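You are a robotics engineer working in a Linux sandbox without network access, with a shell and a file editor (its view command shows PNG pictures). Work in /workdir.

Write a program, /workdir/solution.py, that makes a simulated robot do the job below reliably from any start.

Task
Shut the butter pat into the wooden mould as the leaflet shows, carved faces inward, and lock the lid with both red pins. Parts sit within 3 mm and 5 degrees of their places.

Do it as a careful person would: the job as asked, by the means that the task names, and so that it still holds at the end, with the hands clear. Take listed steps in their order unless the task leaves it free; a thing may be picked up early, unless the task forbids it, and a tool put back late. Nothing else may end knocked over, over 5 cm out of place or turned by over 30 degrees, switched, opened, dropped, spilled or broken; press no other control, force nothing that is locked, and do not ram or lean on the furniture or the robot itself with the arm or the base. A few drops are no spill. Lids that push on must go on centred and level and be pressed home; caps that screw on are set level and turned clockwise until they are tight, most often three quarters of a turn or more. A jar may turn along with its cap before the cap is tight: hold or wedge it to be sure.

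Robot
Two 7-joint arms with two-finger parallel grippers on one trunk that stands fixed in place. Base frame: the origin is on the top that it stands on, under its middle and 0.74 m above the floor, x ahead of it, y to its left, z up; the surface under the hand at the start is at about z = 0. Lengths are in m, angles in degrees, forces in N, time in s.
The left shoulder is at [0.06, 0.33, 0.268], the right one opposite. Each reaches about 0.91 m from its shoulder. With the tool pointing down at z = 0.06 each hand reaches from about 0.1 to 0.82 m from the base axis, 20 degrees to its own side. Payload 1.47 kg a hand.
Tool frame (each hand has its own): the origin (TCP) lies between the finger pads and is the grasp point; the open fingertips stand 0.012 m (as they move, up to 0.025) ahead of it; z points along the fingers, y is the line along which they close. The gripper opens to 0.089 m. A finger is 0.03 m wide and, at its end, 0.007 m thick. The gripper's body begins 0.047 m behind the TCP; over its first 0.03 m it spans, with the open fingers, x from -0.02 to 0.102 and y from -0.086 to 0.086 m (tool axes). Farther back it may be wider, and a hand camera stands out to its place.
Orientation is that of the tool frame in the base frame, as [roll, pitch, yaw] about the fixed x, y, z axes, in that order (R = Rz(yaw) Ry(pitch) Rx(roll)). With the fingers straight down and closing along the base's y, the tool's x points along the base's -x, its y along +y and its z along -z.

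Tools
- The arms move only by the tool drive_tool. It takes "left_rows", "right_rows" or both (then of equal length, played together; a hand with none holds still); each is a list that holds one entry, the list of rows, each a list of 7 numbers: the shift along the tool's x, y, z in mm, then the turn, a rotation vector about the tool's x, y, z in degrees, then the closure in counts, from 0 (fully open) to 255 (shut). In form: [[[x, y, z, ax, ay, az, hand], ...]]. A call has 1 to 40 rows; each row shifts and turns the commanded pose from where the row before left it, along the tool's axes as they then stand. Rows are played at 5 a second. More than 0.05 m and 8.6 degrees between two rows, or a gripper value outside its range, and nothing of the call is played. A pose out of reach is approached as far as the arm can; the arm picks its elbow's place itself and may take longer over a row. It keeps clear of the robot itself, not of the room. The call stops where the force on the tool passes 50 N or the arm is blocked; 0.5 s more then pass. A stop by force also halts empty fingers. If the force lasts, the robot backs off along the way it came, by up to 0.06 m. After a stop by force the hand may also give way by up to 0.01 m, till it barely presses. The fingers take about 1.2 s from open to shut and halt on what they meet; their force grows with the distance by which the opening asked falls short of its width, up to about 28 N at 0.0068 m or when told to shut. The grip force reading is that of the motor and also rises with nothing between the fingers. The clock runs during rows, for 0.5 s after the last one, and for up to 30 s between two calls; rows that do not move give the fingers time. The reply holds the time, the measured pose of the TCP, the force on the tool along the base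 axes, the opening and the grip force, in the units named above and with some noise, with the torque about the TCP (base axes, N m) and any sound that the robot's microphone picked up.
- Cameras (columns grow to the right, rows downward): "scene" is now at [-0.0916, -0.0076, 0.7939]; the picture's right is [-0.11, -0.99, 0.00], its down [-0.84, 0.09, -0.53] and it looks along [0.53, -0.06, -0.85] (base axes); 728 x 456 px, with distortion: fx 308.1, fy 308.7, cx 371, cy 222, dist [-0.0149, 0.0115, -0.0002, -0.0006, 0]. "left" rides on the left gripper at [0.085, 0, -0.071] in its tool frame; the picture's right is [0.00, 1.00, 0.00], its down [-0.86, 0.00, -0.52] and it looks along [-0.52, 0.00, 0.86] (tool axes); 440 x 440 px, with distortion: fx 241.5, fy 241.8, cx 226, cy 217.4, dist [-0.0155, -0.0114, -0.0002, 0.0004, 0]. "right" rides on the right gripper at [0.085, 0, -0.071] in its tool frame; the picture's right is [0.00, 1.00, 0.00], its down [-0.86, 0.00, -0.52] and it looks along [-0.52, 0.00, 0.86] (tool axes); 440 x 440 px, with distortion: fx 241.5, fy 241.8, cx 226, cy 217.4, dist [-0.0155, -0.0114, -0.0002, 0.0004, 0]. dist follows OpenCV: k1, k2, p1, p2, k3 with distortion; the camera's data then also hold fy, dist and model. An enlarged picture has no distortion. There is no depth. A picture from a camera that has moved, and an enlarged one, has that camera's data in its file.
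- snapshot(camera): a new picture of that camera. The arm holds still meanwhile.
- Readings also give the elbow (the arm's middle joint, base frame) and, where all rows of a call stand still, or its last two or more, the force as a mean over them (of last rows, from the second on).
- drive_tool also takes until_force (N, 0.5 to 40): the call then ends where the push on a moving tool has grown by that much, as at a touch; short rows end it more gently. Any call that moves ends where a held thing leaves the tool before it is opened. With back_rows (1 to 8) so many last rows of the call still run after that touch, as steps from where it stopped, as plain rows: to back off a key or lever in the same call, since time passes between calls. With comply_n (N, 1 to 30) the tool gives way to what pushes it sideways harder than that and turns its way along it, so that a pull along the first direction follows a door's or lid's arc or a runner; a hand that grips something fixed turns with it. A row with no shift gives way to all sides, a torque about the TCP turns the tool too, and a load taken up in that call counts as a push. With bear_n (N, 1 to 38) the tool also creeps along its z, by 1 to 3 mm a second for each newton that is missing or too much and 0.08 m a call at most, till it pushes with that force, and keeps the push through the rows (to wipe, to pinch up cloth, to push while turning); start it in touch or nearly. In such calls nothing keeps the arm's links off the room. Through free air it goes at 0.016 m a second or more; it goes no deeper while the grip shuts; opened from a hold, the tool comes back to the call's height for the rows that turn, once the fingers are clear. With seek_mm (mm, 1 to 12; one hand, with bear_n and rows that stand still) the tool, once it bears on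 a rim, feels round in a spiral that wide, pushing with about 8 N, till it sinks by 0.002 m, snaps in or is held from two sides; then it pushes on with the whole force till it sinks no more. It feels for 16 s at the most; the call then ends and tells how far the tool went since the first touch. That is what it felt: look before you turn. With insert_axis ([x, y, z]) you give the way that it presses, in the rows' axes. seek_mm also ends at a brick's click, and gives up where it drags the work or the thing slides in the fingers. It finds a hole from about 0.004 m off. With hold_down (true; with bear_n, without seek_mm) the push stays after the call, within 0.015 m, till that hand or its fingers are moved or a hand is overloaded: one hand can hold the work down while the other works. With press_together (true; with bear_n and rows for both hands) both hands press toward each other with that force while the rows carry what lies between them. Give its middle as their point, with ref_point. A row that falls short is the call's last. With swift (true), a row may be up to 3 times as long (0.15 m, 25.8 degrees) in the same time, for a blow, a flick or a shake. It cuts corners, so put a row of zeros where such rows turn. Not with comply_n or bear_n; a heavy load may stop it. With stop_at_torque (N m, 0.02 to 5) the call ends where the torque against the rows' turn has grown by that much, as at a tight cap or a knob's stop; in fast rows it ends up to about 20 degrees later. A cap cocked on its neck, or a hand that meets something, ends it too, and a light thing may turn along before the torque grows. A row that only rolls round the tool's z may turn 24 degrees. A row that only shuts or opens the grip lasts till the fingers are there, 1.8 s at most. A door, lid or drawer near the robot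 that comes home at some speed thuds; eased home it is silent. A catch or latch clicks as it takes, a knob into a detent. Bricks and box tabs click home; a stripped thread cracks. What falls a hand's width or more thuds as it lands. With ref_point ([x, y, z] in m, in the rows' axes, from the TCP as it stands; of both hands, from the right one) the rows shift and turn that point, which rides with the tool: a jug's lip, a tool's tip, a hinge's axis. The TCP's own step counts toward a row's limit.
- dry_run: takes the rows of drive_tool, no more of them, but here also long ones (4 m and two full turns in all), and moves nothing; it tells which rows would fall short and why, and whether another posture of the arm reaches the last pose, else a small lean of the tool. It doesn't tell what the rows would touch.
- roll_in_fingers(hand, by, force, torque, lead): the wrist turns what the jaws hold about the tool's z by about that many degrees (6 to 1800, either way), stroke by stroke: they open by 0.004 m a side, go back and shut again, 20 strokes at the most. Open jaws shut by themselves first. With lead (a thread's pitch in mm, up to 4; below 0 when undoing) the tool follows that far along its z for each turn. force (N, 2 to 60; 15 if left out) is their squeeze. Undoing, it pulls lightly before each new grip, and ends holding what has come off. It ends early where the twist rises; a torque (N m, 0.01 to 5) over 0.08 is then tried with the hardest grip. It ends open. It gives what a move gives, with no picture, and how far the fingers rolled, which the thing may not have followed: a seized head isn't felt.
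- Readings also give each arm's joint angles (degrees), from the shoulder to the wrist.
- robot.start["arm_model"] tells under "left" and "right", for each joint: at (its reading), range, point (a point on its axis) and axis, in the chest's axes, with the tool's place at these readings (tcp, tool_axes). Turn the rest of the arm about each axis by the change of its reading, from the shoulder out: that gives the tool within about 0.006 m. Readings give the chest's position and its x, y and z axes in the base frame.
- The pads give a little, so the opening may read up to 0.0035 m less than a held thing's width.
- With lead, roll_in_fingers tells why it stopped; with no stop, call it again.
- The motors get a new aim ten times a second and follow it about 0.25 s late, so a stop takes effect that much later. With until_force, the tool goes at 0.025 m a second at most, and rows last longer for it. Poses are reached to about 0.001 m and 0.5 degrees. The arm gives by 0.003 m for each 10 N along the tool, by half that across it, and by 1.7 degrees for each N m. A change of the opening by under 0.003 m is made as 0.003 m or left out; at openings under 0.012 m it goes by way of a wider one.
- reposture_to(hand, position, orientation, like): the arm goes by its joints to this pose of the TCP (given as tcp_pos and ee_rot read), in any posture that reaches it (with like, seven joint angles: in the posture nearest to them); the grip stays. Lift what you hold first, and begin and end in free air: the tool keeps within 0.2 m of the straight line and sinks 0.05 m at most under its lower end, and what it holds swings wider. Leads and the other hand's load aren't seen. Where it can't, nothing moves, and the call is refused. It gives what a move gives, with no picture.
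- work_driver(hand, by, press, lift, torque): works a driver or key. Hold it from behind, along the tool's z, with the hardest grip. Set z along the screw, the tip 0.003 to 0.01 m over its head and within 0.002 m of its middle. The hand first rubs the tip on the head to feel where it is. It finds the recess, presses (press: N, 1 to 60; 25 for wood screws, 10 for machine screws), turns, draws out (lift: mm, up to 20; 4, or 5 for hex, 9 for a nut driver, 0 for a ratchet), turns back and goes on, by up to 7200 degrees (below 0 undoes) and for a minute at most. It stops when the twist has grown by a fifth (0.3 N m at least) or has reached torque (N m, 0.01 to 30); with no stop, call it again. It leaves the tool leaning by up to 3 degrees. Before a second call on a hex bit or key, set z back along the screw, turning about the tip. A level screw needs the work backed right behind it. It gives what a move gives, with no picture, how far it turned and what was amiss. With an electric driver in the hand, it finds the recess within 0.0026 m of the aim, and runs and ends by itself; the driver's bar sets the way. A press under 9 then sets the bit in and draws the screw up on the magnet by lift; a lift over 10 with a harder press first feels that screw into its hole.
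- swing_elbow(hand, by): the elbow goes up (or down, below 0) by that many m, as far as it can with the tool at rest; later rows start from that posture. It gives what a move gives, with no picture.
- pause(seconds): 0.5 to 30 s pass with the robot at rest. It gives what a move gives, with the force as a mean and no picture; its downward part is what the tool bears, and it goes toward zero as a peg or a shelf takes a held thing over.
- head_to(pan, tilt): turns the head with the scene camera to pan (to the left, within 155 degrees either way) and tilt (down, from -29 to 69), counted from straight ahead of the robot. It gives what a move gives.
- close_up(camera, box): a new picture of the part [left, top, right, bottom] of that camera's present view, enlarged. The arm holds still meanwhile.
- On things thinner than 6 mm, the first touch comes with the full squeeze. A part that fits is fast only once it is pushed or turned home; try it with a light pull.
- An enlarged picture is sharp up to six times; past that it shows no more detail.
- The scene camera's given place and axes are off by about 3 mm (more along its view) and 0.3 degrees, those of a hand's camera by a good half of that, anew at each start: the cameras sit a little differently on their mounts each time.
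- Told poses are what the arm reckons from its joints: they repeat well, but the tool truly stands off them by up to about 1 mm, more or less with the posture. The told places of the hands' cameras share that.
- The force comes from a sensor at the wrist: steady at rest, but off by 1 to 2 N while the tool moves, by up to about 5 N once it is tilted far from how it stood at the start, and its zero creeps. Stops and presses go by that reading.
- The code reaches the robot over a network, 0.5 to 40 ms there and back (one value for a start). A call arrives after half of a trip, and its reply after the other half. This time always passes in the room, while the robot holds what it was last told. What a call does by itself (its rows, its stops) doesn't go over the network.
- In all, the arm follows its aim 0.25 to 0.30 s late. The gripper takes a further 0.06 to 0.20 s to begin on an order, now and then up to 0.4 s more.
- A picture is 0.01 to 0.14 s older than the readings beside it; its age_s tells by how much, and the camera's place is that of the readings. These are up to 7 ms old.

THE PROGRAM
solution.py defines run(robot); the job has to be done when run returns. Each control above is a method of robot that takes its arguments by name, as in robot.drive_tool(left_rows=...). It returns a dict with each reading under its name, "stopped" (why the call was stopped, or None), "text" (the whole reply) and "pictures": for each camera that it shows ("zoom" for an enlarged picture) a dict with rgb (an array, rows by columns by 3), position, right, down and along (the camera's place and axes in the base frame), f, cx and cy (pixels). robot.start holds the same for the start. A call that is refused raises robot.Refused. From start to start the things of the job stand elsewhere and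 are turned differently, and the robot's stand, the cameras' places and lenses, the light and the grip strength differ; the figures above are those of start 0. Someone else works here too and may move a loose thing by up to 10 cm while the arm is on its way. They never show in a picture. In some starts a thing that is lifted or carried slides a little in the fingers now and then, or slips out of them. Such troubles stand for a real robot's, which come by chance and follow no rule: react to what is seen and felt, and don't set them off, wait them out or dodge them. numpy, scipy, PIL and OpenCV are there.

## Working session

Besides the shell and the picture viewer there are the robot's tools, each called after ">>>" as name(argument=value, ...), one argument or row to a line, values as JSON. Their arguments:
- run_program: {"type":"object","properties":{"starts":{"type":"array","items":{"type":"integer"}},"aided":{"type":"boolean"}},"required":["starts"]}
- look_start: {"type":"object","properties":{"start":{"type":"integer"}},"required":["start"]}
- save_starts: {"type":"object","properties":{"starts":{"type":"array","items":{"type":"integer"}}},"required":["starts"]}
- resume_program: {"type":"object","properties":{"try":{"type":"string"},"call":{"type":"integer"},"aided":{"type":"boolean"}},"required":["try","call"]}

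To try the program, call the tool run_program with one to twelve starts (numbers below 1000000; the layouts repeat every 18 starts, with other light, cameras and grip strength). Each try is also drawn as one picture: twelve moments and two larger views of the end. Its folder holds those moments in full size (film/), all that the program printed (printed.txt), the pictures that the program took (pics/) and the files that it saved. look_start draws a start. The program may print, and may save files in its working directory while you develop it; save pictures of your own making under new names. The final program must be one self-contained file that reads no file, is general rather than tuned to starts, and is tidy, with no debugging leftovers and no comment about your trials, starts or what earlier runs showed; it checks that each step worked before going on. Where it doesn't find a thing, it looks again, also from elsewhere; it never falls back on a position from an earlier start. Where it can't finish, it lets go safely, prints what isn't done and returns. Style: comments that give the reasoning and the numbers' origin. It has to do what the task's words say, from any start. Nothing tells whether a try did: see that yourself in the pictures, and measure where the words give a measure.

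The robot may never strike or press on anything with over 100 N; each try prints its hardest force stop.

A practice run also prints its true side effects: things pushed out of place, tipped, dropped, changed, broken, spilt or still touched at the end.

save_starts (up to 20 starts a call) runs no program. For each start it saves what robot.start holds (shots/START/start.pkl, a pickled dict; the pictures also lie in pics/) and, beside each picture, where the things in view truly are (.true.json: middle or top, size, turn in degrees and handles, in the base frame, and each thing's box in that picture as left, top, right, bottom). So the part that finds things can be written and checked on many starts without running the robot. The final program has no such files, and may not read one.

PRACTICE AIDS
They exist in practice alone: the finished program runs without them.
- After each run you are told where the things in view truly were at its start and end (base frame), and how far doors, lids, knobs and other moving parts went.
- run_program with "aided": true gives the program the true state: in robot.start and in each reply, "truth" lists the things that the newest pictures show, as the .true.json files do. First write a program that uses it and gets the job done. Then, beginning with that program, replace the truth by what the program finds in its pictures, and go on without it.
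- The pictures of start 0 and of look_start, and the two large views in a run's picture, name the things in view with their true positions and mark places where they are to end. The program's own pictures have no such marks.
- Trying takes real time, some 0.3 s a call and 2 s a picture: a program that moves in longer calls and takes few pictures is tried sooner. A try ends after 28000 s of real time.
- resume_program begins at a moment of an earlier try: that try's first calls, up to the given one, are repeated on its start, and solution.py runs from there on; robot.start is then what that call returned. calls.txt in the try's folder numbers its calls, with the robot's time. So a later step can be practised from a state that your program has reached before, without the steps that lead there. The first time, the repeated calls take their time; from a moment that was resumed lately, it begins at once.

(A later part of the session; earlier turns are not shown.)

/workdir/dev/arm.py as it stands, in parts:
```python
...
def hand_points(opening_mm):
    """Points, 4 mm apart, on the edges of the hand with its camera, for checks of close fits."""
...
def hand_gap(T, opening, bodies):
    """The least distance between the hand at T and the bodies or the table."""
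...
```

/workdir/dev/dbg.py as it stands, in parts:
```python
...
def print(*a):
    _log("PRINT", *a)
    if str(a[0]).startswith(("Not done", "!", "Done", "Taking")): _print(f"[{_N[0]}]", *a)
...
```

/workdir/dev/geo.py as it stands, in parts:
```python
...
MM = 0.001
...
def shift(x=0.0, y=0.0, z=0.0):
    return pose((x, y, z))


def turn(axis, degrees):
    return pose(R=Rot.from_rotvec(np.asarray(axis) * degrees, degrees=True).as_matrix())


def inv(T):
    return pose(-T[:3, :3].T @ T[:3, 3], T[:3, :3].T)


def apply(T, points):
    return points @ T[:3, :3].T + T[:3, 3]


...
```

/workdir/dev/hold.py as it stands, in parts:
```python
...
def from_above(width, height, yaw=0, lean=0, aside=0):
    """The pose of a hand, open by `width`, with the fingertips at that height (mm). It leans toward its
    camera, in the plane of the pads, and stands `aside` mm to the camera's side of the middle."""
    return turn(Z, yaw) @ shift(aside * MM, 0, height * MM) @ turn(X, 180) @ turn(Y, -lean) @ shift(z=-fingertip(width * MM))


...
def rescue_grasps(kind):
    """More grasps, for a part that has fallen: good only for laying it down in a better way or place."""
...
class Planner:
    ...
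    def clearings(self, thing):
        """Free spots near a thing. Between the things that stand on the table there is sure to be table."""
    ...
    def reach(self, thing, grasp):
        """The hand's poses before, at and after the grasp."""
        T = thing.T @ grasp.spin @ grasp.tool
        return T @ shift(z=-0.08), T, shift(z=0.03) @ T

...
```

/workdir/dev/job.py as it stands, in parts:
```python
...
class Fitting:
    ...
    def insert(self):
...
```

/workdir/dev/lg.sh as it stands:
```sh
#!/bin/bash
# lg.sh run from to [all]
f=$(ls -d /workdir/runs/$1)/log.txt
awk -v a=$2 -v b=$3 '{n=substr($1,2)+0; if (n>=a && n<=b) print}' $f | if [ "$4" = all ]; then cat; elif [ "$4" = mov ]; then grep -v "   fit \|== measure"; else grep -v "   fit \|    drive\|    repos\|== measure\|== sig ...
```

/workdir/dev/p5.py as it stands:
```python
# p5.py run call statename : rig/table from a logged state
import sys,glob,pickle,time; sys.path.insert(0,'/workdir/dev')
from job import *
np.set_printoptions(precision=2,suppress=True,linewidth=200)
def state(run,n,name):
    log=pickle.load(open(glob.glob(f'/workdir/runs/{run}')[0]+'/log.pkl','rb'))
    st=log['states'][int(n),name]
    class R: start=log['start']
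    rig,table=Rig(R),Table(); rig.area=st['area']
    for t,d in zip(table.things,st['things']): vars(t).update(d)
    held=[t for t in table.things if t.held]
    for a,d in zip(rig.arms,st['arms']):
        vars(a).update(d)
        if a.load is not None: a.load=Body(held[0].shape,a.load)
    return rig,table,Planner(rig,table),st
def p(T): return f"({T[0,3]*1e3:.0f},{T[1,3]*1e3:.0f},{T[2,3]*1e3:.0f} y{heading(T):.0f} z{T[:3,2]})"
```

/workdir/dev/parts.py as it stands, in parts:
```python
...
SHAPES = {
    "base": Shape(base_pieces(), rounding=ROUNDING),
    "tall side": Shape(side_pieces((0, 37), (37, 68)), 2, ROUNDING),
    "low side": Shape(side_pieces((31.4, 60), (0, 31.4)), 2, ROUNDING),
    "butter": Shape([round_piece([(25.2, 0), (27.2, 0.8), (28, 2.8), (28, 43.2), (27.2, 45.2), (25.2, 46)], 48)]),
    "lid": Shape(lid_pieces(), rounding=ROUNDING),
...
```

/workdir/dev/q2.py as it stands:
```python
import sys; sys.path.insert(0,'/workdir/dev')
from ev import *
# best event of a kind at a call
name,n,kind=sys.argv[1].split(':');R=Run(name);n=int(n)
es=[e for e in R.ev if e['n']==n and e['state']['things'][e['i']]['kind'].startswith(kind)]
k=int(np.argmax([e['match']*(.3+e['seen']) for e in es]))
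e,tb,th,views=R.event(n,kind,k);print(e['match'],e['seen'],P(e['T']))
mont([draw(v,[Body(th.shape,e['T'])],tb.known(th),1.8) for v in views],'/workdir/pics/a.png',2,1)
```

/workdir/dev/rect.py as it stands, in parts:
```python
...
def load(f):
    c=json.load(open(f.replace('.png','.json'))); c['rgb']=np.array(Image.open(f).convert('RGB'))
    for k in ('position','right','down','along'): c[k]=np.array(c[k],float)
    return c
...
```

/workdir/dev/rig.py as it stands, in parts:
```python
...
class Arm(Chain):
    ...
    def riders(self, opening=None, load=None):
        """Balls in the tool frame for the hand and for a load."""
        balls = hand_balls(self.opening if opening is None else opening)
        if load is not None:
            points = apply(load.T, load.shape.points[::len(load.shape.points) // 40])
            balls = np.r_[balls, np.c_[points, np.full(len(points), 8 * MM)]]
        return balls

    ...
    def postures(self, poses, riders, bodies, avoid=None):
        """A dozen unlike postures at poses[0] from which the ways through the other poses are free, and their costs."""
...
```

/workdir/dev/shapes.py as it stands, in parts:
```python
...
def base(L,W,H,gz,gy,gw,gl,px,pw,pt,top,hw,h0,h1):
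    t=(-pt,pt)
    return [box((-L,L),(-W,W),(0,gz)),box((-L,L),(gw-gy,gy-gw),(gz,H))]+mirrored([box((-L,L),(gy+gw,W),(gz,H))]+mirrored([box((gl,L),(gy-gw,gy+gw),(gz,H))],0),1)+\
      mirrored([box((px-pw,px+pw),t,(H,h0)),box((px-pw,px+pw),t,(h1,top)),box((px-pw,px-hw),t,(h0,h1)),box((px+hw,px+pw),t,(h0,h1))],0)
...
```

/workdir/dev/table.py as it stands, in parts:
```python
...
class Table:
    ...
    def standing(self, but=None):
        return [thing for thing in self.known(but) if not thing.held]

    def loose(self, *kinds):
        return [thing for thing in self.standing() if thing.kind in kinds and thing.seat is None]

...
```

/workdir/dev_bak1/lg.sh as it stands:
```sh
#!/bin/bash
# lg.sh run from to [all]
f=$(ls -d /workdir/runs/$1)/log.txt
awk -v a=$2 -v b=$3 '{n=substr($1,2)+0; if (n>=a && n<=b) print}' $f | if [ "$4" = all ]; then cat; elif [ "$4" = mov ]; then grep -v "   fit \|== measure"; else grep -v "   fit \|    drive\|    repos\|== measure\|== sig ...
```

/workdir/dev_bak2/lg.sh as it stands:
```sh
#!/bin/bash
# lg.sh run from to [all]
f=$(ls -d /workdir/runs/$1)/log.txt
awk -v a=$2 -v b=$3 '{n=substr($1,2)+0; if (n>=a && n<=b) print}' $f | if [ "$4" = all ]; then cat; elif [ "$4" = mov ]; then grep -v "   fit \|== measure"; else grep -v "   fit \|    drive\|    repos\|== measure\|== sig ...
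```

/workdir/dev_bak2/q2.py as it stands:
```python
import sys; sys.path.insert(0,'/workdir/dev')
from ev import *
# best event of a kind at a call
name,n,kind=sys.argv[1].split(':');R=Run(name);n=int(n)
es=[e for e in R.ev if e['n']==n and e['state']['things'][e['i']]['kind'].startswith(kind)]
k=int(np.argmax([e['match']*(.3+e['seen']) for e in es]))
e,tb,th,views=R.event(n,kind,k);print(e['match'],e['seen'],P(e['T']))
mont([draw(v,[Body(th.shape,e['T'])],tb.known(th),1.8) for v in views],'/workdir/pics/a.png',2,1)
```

```bash
cd /workdir; cat > /tmp/b.py <<'E'
import sys; sys.path.insert(0,'/workdir/dev')
from p5 import *
for kind,corners in (('low side',(8,14,21,25,28)),('tall side',(48,56,71))):
  shape=SHAPES[kind]
  def distance(tool, opening, back=0):
        return shape.distance(apply(tool @ shift(z=-back * MM), hand_points(round(opening)))).min()*1e3
  for lean,corner in itertools.product((20,-20,35,-35,45,-45,55,-55,65,-65,75,-75),corners):
    c, s = math.cos(math.radians(lean)), math.sin(math.radians(lean))
    tool = from_above(68.8, corner - np.sign(c) * 15.5 * abs(s), 90, lean, np.sign(s) * (15.5 * abs(c) - 1))
    flat=[]
    for roll in (90,-90):
        rest=turn(X,roll)@shift(*-shape.middle);rest[2,3]-=apply(rest,shape.corners)[:,2].min()
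        flat.append(min(hand_gap(rest@tool,o*MM,()) for o in (68.8,73))*1e3)
    print(kind,lean,corner,f'bite {distance(tool,63.8):.1f} open {min(distance(tool,73,b) for b in (0,4,10)):.1f} flat {max(flat):.1f} upright {hand_gap(tool,.073,())*1e3:.1f}')
E
python3 /tmp/b.py
```

```text
low side 20 8 bite -2.1 open 2.0 flat -2.6 upright -1.5
low side 20 14 bite -2.1 open 0.4 flat -2.6 upright 4.5
low side 20 21 bite -2.1 open -1.6 flat -2.6 upright 11.5
low side 20 25 bite -2.5 open -2.2 flat -2.6 upright 15.5
low side 20 28 bite -2.7 open -3.0 flat -2.6 upright 18.5
low side -20 8 bite -2.1 open 2.0 flat -53.5 upright -1.5
low side -20 14 bite -2.1 open 0.4 flat -53.5 upright 4.5
low side -20 21 bite -2.1 open -1.6 flat -53.5 upright 11.5
low side -20 25 bite -2.5 open -2.2 flat -53.5 upright 15.5
low side -20 28 bite -2.7 open -3.0 flat -53.5 upright 18.5
low side 35 8 bite -2.1 open 1.9 flat 4.0 upright -8.9
low side 35 14 bite -2.1 open 1.9 flat 4.0 upright -2.9
low side 35 21 bite -2.1 open 1.2 flat 4.0 upright 4.1
low side 35 25 bite -2.1 open -0.9 flat 4.0 upright 8.1
low side 35 28 bite -2.1 open -1.0 flat 4.0 upright 11.1
low side -35 8 bite -2.1 open 1.9 flat -24.0 upright -8.9
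low side -35 14 bite -2.1 open 1.9 flat -24.0 upright -2.9
low side -35 21 bite -2.1 open 1.2 flat -24.0 upright 4.1
low side -35 25 bite -2.1 open -0.9 flat -24.0 upright 8.1
low side -35 28 bite -2.1 open -1.0 flat -24.0 upright 11.1
low side 45 8 bite -2.1 open 1.9 flat 4.0 upright -21.1
low side 45 14 bite -2.1 open 1.9 flat 4.0 upright -15.1
low side 45 21 bite -2.1 open 1.9 flat 4.0 upright -8.1
low side 45 25 bite -2.1 open 0.2 flat 4.0 upright -4.1
low side 45 28 bite -2.1 open -0.2 flat 4.0 upright -1.1
low side -45 8 bite -2.1 open 1.9 flat -3.1 upright -13.1
low side -45 14 bite -2.1 open 1.9 flat -3.1 upright -7.1
low side -45 21 bite -2.1 open 1.9 flat -3.1 upright -0.1
low side -45 25 bite -2.1 open 0.2 flat -3.1 upright 3.9
low side -45 28 bite -2.1 open -0.2 flat -3.1 upright 6.9
low side 55 8 bite -2.1 open 1.9 flat 4.0 upright -45.4
low side 55 14 bite -2.1 open 1.9 flat 4.0 upright -39.4
low side 55 21 bite -2.1 open 1.9 flat 4.0 upright -32.4
low side 55 25 bite -2.1 open 1.3 flat 4.0 upright -28.4
low side 55 28 bite -2.1 open 0.5 flat 4.0 upright -25.4
low side -55 8 bite -2.1 open 1.9 flat 4.0 upright -16.7
low side -55 14 bite -2.1 open 1.9 flat 4.0 upright -10.7
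low side -55 21 bite -2.1 open 1.9 flat 4.0 upright -3.7
low side -55 25 bite -2.1 open 1.3 flat 4.0 upright 0.3
low side -55 28 bite -2.1 open 0.5 flat 4.0 upright 3.3
low side 65 8 bite -2.1 open 1.9 flat 4.0 upright -68.1
low side 65 14 bite -2.1 open 1.9 flat 4.0 upright -62.1
low side 65 21 bite -2.1 open 1.9 flat 4.0 upright -55.1
low side 65 25 bite -2.1 open 1.9 flat 4.0 upright -51.1
low side 65 28 bite -2.1 open 1.2 flat 4.0 upright -48.1
low side -65 8 bite -2.1 open 1.9 flat 4.0 upright -19.6
low side -65 14 bite -2.1 open 1.9 flat 4.0 upright -13.6
low side -65 21 bite -2.1 open 1.9 flat 4.0 upright -6.6
low side -65 25 bite -2.1 open 1.9 flat 4.0 upright -2.6
low side -65 28 bite -2.1 open 1.2 flat 4.0 upright 0.4
low side 75 8 bite -2.1 open 1.9 flat 4.0 upright -88.5
low side 75 14 bite -2.1 open 1.9 flat 4.0 upright -82.5
low side 75 21 bite -2.1 open 1.9 flat 4.0 upright -75.5
low side 75 25 bite -2.1 open 1.9 flat 4.0 upright -71.5
low side 75 28 bite -2.1 open 1.9 flat 4.0 upright -68.5
low side -75 8 bite -2.1 open 1.9 flat 4.0 upright -37.8
low side -75 14 bite -2.1 open 1.9 flat 4.0 upright -31.8
low side -75 21 bite -2.1 open 1.9 flat 4.0 upright -24.8
low side -75 25 bite -2.1 open 1.9 flat 4.0 upright -20.8
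low side -75 28 bite -2.1 open 1.9 flat 4.0 upright -17.8
tall side 20 48 bite -2.1 open 2.0 flat -2.6 upright 20.0
tall side 20 56 bite -2.1 open 2.0 flat -2.6 upright 20.0
tall side 20 71 bite 0.6 open 2.0 flat -2.6 upright 20.0
tall side -20 48 bite -2.1 open 2.0 flat -53.5 upright 20.0
tall side -20 56 bite -2.1 open 2.0 flat -53.5 upright 20.0
tall side -20 71 bite 0.6 open 2.0 flat -53.5 upright 20.0
tall side 35 48 bite -2.1 open 1.9 flat 4.0 upright 20.0
tall side 35 56 bite -2.1 open 1.9 flat 4.0 upright 20.0
tall side 35 71 bite -0.3 open 2.0 flat 4.0 upright 20.0
tall side -35 48 bite -2.1 open 1.9 flat -24.0 upright 20.0
tall side -35 56 bite -2.1 open 1.9 flat -24.0 upright 20.0
tall side -35 71 bite -0.3 open 2.0 flat -24.0 upright 20.0
tall side 45 48 bite -2.1 open 1.9 flat 4.0 upright 18.9
tall side 45 56 bite -2.1 open 1.9 flat 4.0 upright 20.0
tall side 45 71 bite -1.3 open 1.9 flat 4.0 upright 20.0
tall side -45 48 bite -2.1 open 1.9 flat -3.1 upright 20.0
tall side -45 56 bite -2.1 open 1.9 flat -3.1 upright 20.0
tall side -45 71 bite -1.3 open 2.0 flat -3.1 upright 20.0
tall side 55 48 bite -2.1 open 1.9 flat 4.0 upright -5.4
tall side 55 56 bite -2.1 open 1.9 flat 4.0 upright 2.6
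tall side 55 71 bite -2.1 open 1.9 flat 4.0 upright 17.6
tall side -55 48 bite -2.1 open 1.9 flat 4.0 upright 20.0
tall side -55 56 bite -2.1 open 1.9 flat 4.0 upright 20.0
tall side -55 71 bite -2.1 open 2.0 flat 4.0 upright 20.0
tall side 65 48 bite -2.1 open 0.9 flat 4.0 upright -28.1
tall side 65 56 bite -2.1 open 1.9 flat 4.0 upright -20.1
tall side 65 71 bite -2.1 open 1.9 flat 4.0 upright -5.1
tall side -65 48 bite -2.1 open 0.9 flat 4.0 upright 20.0
tall side -65 56 bite -2.1 open 1.9 flat 4.0 upright 20.0
tall side -65 71 bite -2.1 open 2.0 flat 4.0 upright 20.0
tall side 75 48 bite -3.1 open -0.9 flat 4.0 upright -48.5
tall side 75 56 bite -2.1 open 0.6 flat 4.0 upright -40.5
tall side 75 71 bite -2.1 open 1.9 flat 4.0 upright -25.5
tall side -75 48 bite -3.1 open -0.9 flat 4.0 upright 2.2
tall side -75 56 bite -2.1 open 0.6 flat 4.0 upright 10.2
tall side -75 71 bite -2.1 open 2.0 flat 4.0 upright 20.0
```

```bash
cd /workdir; for d in runs/01[6-9]* runs/021* runs/022_start9[2367]; do [ -f $d/log.txt ] || continue; n=$(grep -a "PRINT.*slipped out" $d/log.txt | awk '{print substr($1,2)}'); for k in $n; do echo "== $d $k $(grep -a "^\[$k .*PRINT" $d/log.txt | cut -d' ' -f7-)"; dev/lg.sh $(basename $d) $((k-6)) $k mov | grep "drive\|repos" | tail -3 | cut -c1-150;  grep -a "found" $d/log.txt | awk -v k=$k '{n=substr($1,2)+0; if (n>k && n<k+16) print}'; done; done
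```

```text
== runs/019_start67 268 as the butter has slipped out.
[263 311s]     drive r 1 (190.2,-505.5,67.0 y152.3 t0.1) F[0.2 0.9 1. ] o54.5 g5.2  
[266 316s]     drive r 6 (190.6,-505.6,96.4 y152.3 t0.1) F[0.2 0.2 0.4] o55.9 g1.4 stopped in row 6 (right hand): the held thing left the tool; the co
[267 323s]     drive r 25 (323.9,-252.6,196.1 y-79.6 t0.3) F[0.  0.4 0.1] o53.6 g0.1  
[281 349s]       found None True
== runs/021_start82 306 as the butter has slipped out.
[301 330s]     drive l 1 (79.6,-121.3,51.0 y-59.8 t14.8) F[0.4 0.6 0.2] o58.8 g0.0  
[302 331s]     drive l 1 (79.4,-121.4,51.2 y-59.8 t14.8) F[-0.1  0.3  1. ] o54.4 g3.4  
[305 336s]     drive l 6 (80.0,-121.5,81.1 y-59.8 t14.8) F[ 0.9  0.3 -0.2] o54.4 g0.2  
[317 360s]       found (76.1,-119.6,1.0 y12.8 t1.4) True
== runs/021_start91 328 as the lid has slipped out.
[325 370s]     drive l 6 (316.4,-288.0,65.3 y171.2 t14.9) F[-0.4  0.2  0.1] o55.2 g0.1  
[326 371s]     drive l 1 (316.0,-288.4,65.3 y171.2 t14.9) F[-0.3  0.2  0.1] o30.0 g27.5  
[327 373s]     drive l 6 (316.2,-289.0,95.7 y171.2 t14.9) F[-0.2  0.2  0.1] o0.0 g6.3 stopped in row 6 (left hand): the held thing left the tool; the 
[341 395s]       found (309.9,-288.0,8.6 y81.1 t0.2) True
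== runs/022_start96 179 as the tall side has slipped out.
[175 269s]     drive r 6 (337.8,159.0,67.5 y-0.4 t0.2) F[ 0.  -0.2  0. ] o30.1 g0.0  
[176 271s]     drive r 1 (337.7,158.9,67.3 y-0.4 t0.2) F[ 0.1 -0.1  0.1] o9.9 g24.8  
[178 274s]     drive r 6 (338.0,159.1,97.5 y-0.4 t0.1) F[ 0.1 -0.2  0.7] o9.9 g0.3  
[192 301s]       found (348.8,152.0,0.4 y179.4 t0.8) True
```

```bash
cd /workdir; dev/lg.sh 022_start94 286 291 all | grep -v "drive\|repos" | tail -22; python3 dev/q2.py 022_start94:299:low
```

```text
[286 443s]      fit low side 2 m0.40 q0.36 s0.84 (371.1,-78.2,7.7 y-179.6 t84.0) [ 0.34 -0.39 -0.13  0.35 -0.05  0.24]
[286 443s]      fit low side 1 m0.41 q0.39 s0.60 (278.6,-98.5,14.2 y-64.6 t89.4) [-0.28  0.63  0.1  -0.53  0.28  0.9 ]
[286 443s]      fit low side 1 m0.46 q0.46 s0.92 (278.6,-98.7,14.0 y-65.2 t88.6) [-0.14  0.78 -0.01 -1.28  0.89  1.04]
[286 443s]       found (278.7,-98.8,14.8 y-64.3 t89.9) False
[286 443s] == choose low side
[286 443s] == read_faces  low side
[288 448s]      fit rack 1 m0.86 q0.86 s0.64 (164.8,-28.9,-0.4 y-4.5 t0.3) [ 0.24 -0.3   0.35  0.2   0.3   0.04]
[288 448s]      fit low side 1 m0.44 q0.42 s1.00 (276.8,-100.9,11.1 y-63.3 t88.9) [ 1.11  3.73 -2.58 -0.96 -1.   -1.81]
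[289 448s]      fit rack 1 m0.87 q0.87 s0.64 (164.8,-28.9,-0.4 y-4.7 t0.2) [ 0.02  0.01  0.    0.11  0.1  -0.16]
[289 448s]      fit low side 1 m0.41 q0.39 s1.00 (276.7,-100.7,12.0 y-63.5 t88.1) [ 0.82  2.87 -2.54 -1.79 -0.79 -1.36]
[291 450s]      fit rack 1 m0.93 q0.90 s0.57 (164.4,-28.7,-0.4 y-4.7 t0.3) [-0.43  0.22 -0.03 -0.04  0.1  -0.02]
[291 450s]      fit low side 1 m0.45 q0.43 s0.99 (280.9,-98.8,8.9 y-63.7 t89.2) [ 0.96  5.88  2.02 -0.7  -0.63  0.75]
[291 450s] TROUBLE in read_faces the carved face of a low side can't be told
[291 450s] TROUBLE in choose the carved face of a low side can't be told
[291 450s] TROUBLE in approach the carved face of a low side can't be told
[291 450s] TROUBLE in run the carved face of a low side can't be told
[291 450s] PRINT Taking stock again, as the carved face of a low side can't be told.
[291 450s] == recover low side
[291 450s] == clear_hand low side
[291 450s] == withdraw low side
[291 450s] == retrieve  low side
[291 450s] == look_twice   0.15
0.862399473387528 1.0 (278.3,-100.7,4.2 y-64.2 t89.9)
```

View /workdir/pics/a.png

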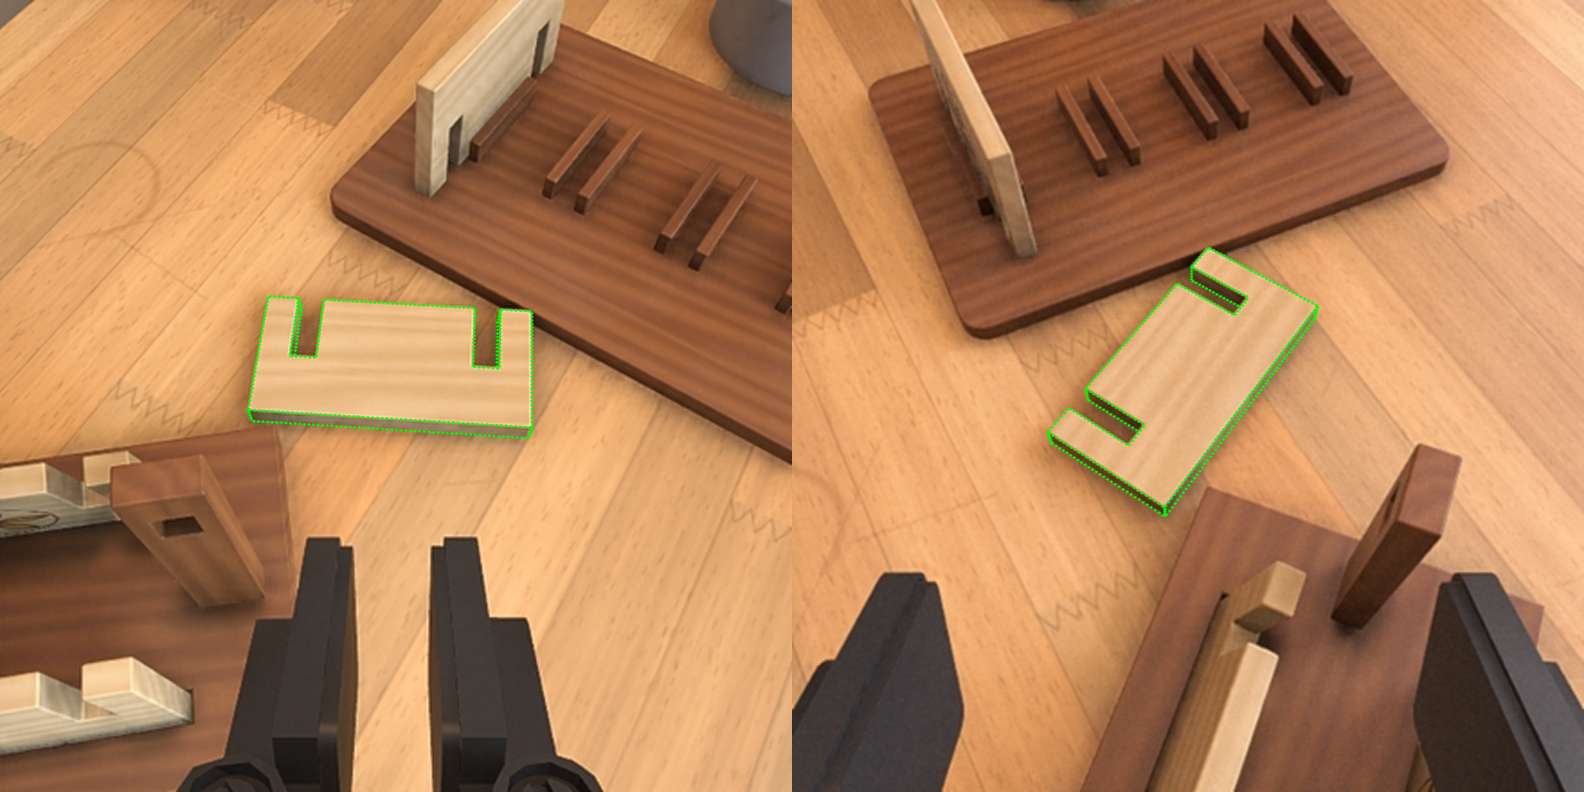

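```bash
cd /workdir; for d in runs/01[6-9]* runs/021*; do [ -f $d/log.txt ] || continue; grep -a "PRINT" $d/log.txt | grep -av Done | sed "s|^|$(basename $d) |" | cut -c1-170; done
```

```text
019_start67 [268 324s] PRINT Taking stock again, as the butter has slipped out.
019_start67 [321 422s] PRINT Taking stock again, as no hand can take the butter.
019_start67 [504 750s] PRINT Taking stock again, as the right hand was stopped: stopped in row 4 (right hand): the held thing left the tool; the commanded pose is now the
019_start74 [251 294s] PRINT Taking stock again, as the left hand was stopped: stopped in row 4 (left hand): the held thing left the tool; the commanded pose is now the m
019_start74 [514 626s] PRINT Taking stock again, as no free way for the left arm.
021_start80 [44 65s] PRINT Taking stock again, as the left hand was stopped: stopped in row 8 (left hand): the held thing left the tool; the commanded pose is now the mea
021_start82 [186 204s] PRINT Taking stock again, as the left hand was stopped: stopped in row 5 (left hand): the held thing left the tool; the commanded pose is now the m
021_start82 [306 337s] PRINT Taking stock again, as the butter has slipped out.
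021_start84 [194 232s] PRINT Taking stock again, as the left arm was stopped: stopped (left hand): the held thing left the tool; the commanded pose is now the measured on
021_start84 [240 308s] PRINT Taking stock again, as the low side has to be laid down in a better way.
021_start84 [415 566s] PRINT Taking stock again, as the lid isn't where it should be.
021_start84 [612 847s] PRINT Taking stock again, as the pin has slid too far in the fingers.
021_start88 [194 218s] PRINT Taking stock again, as the left hand was stopped: stopped in row 19 (left hand): the held thing left the tool; the commanded pose is now the 
021_start88 [412 480s] PRINT Taking stock again, as the left hand was stopped: stopped in row 15 (left hand): the held thing left the tool; the commanded pose is now the 
021_start90 [457 536s] PRINT Taking stock again, as the pin has slid too far in the fingers.
021_start91 [328 374s] PRINT Taking stock again, as the lid has slipped out.
021_start91 [485 564s] PRINT Taking stock again, as no free way for the right arm.
021_start91 [534 650s] PRINT Taking stock again, as no free way for the right arm.
021_start91 [580 743s] PRINT Taking stock again, as the left hand was stopped: stopped in row 25 (left hand): the held thing left the tool; the commanded pose is now the 
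```

```bash
cd /workdir; cat > /tmp/a.py <<'E'
import sys; sys.path.insert(0,'/workdir/dev')
from p5 import *
log=pickle.load(open('/workdir/runs/022_start97/log.pkl','rb'));print([k for k in log['states'] if k[1]=='choose' and k[0]>690][:3])
n=[k[0] for k in log['states'] if k[1]=='choose' and k[0]>700][0]
rig,tb,P,st=state('022_start97',n,'choose')
th=tb.loose('pin')[0]
for t in tb.standing(): print(t.kind,p(t.T))
print(p(inv(tb.base.T)@th.T))
spots=P.clearings(th);print(spots)
ways=functools.partial(P.ways_down,spots=spots)
rows=[]
for g in rescue_grasps('pin'):
    poses=P.reach(th,g)
    room=P.room(th,g)
    rows.append((room,g,poses))
for room,g,poses in sorted(rows,key=lambda r:-r[0])[:14]:
    w=list(ways(th,g,poses[-1]));up=[x for x in w if x[0]<10]
    n=[len(a.postures(poses,a.riders(g.open*MM),tb.standing(th))[0]) for a in rig.arms]
    gaps={o.kind:round(min(hand_gap(poses[1],op*MM,[o]) for op in (g.width,g.open))*1e3,1) for o in tb.standing(th)}
    print(g.cost,g.width,'tool z',(inv(tb.base.T)@poses[1])[:3,2],'x',(inv(tb.base.T)@poses[1])[:3,0],f'room{room*1e3:.1f}','up',len(up),n,'table',round(hand_gap(poses[1],g.width*MM,())*1e3,1),gaps['base'])
print(sum(g.width==70 for g in rescue_grasps('pin')))
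E
python3 /tmp/a.py
```

```text
[(695, 'choose'), (722, 'choose'), (745, 'choose')]
leaflet (624,-262,-1 y-90 z[-0.  0.  1.])
base (335,120,-1 y163 z[-0. -0.  1.])
board (328,-191,-2 y-90 z[ 0. -0.  1.])
rack (326,370,-0 y-90 z[0. 0. 1.])
tall side (324,82,9 y-17 z[-0.01  0.    1.  ])
tall side (346,158,9 y163 z[-0.01 -0.    1.  ])
low side (296,131,17 y-106 z[-0. -0.  1.])
low side (373,108,17 y73 z[ 0. -0.  1.])
lid (335,120,68 y-17 z[-0.01  0.    1.  ])
butter (335,120,18 y-62 z[ 0. -0.  1.])
pin (409,98,95 y74 z[-0.  0.  1.])
pin (364,32,5 y-21 z[-0.  0.  1.])
(-53,76,6 y176 z[ 0. -0.  1.])
[array([0.54, 0.06, 0.  ]), array([0.56, 0.14, 0.  ]), array([0.62, 0.08, 0.  ]), array([0.56, 0.24, 0.  ])]
1.0 10 tool z [-0.03 -0.34 -0.94] x [-1.    0.08  0.  ] room-1.5 up 25 [12, 11] table -1.5 -2.7
1.0 10 tool z [-0.03 -0.34 -0.94] x [ 1.   -0.08 -0.  ] room-1.5 up 28 [12, 11] table -1.5 -2.7
1.0 10 tool z [-0.03 -0.34 -0.94] x [-1.    0.08  0.  ] room-2.1 up 27 [12, 10] table -1.6 -2.7
1.0 10 tool z [-0.03 -0.34 -0.94] x [ 1.   -0.08 -0.  ] room-2.1 up 28 [12, 11] table -1.6 -2.7
1.0 10 tool z [-0.03 -0.34 -0.94] x [ 1.   -0.08 -0.  ] room-2.2 up 28 [12, 11] table -1.6 -2.8
1.0 10 tool z [ 0.75 -0.28 -0.6 ] x [0.66 0.21 0.72] room-2.2 up 23 [0, 0] table -2.2 -3.3
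1.0 10 tool z [ 0.75 -0.28 -0.6 ] x [0.66 0.21 0.72] room-2.3 up 24 [0, 0] table -2.3 -3.4
1.0 10 tool z [ 0.4  -0.34 -0.85] x [-0.91 -0.08 -0.4 ] room-2.4 up 24 [11, 11] table -2.4 -3.6
1.0 10 tool z [ 0.4  -0.34 -0.85] x [0.91 0.08 0.4 ] room-2.4 up 26 [11, 11] table -2.4 -3.6
1.0 10 tool z [-0.03 -0.34 -0.94] x [-1.    0.08  0.  ] room-2.5 up 28 [12, 10] table -1.6 -3.7
1.0 10 tool z [ 0.4  -0.34 -0.85] x [0.91 0.08 0.4 ] room-2.5 up 28 [10, 11] table -2.5 -3.6
1.0 10 tool z [ 0.4  -0.34 -0.85] x [-0.91 -0.08 -0.4 ] room-2.5 up 24 [10, 12] table -2.5 -3.6
3.5 10 tool z [-0.03 -0.42 -0.91] x [-1.    0.08  0.  ] room-2.5 up 28 [12, 7] table -2.5 -4.7
3.5 10 tool z [-0.03 -0.42 -0.91] x [ 1.   -0.08 -0.  ] room-2.5 up 28 [12, 9] table -2.5 -4.7
10
```

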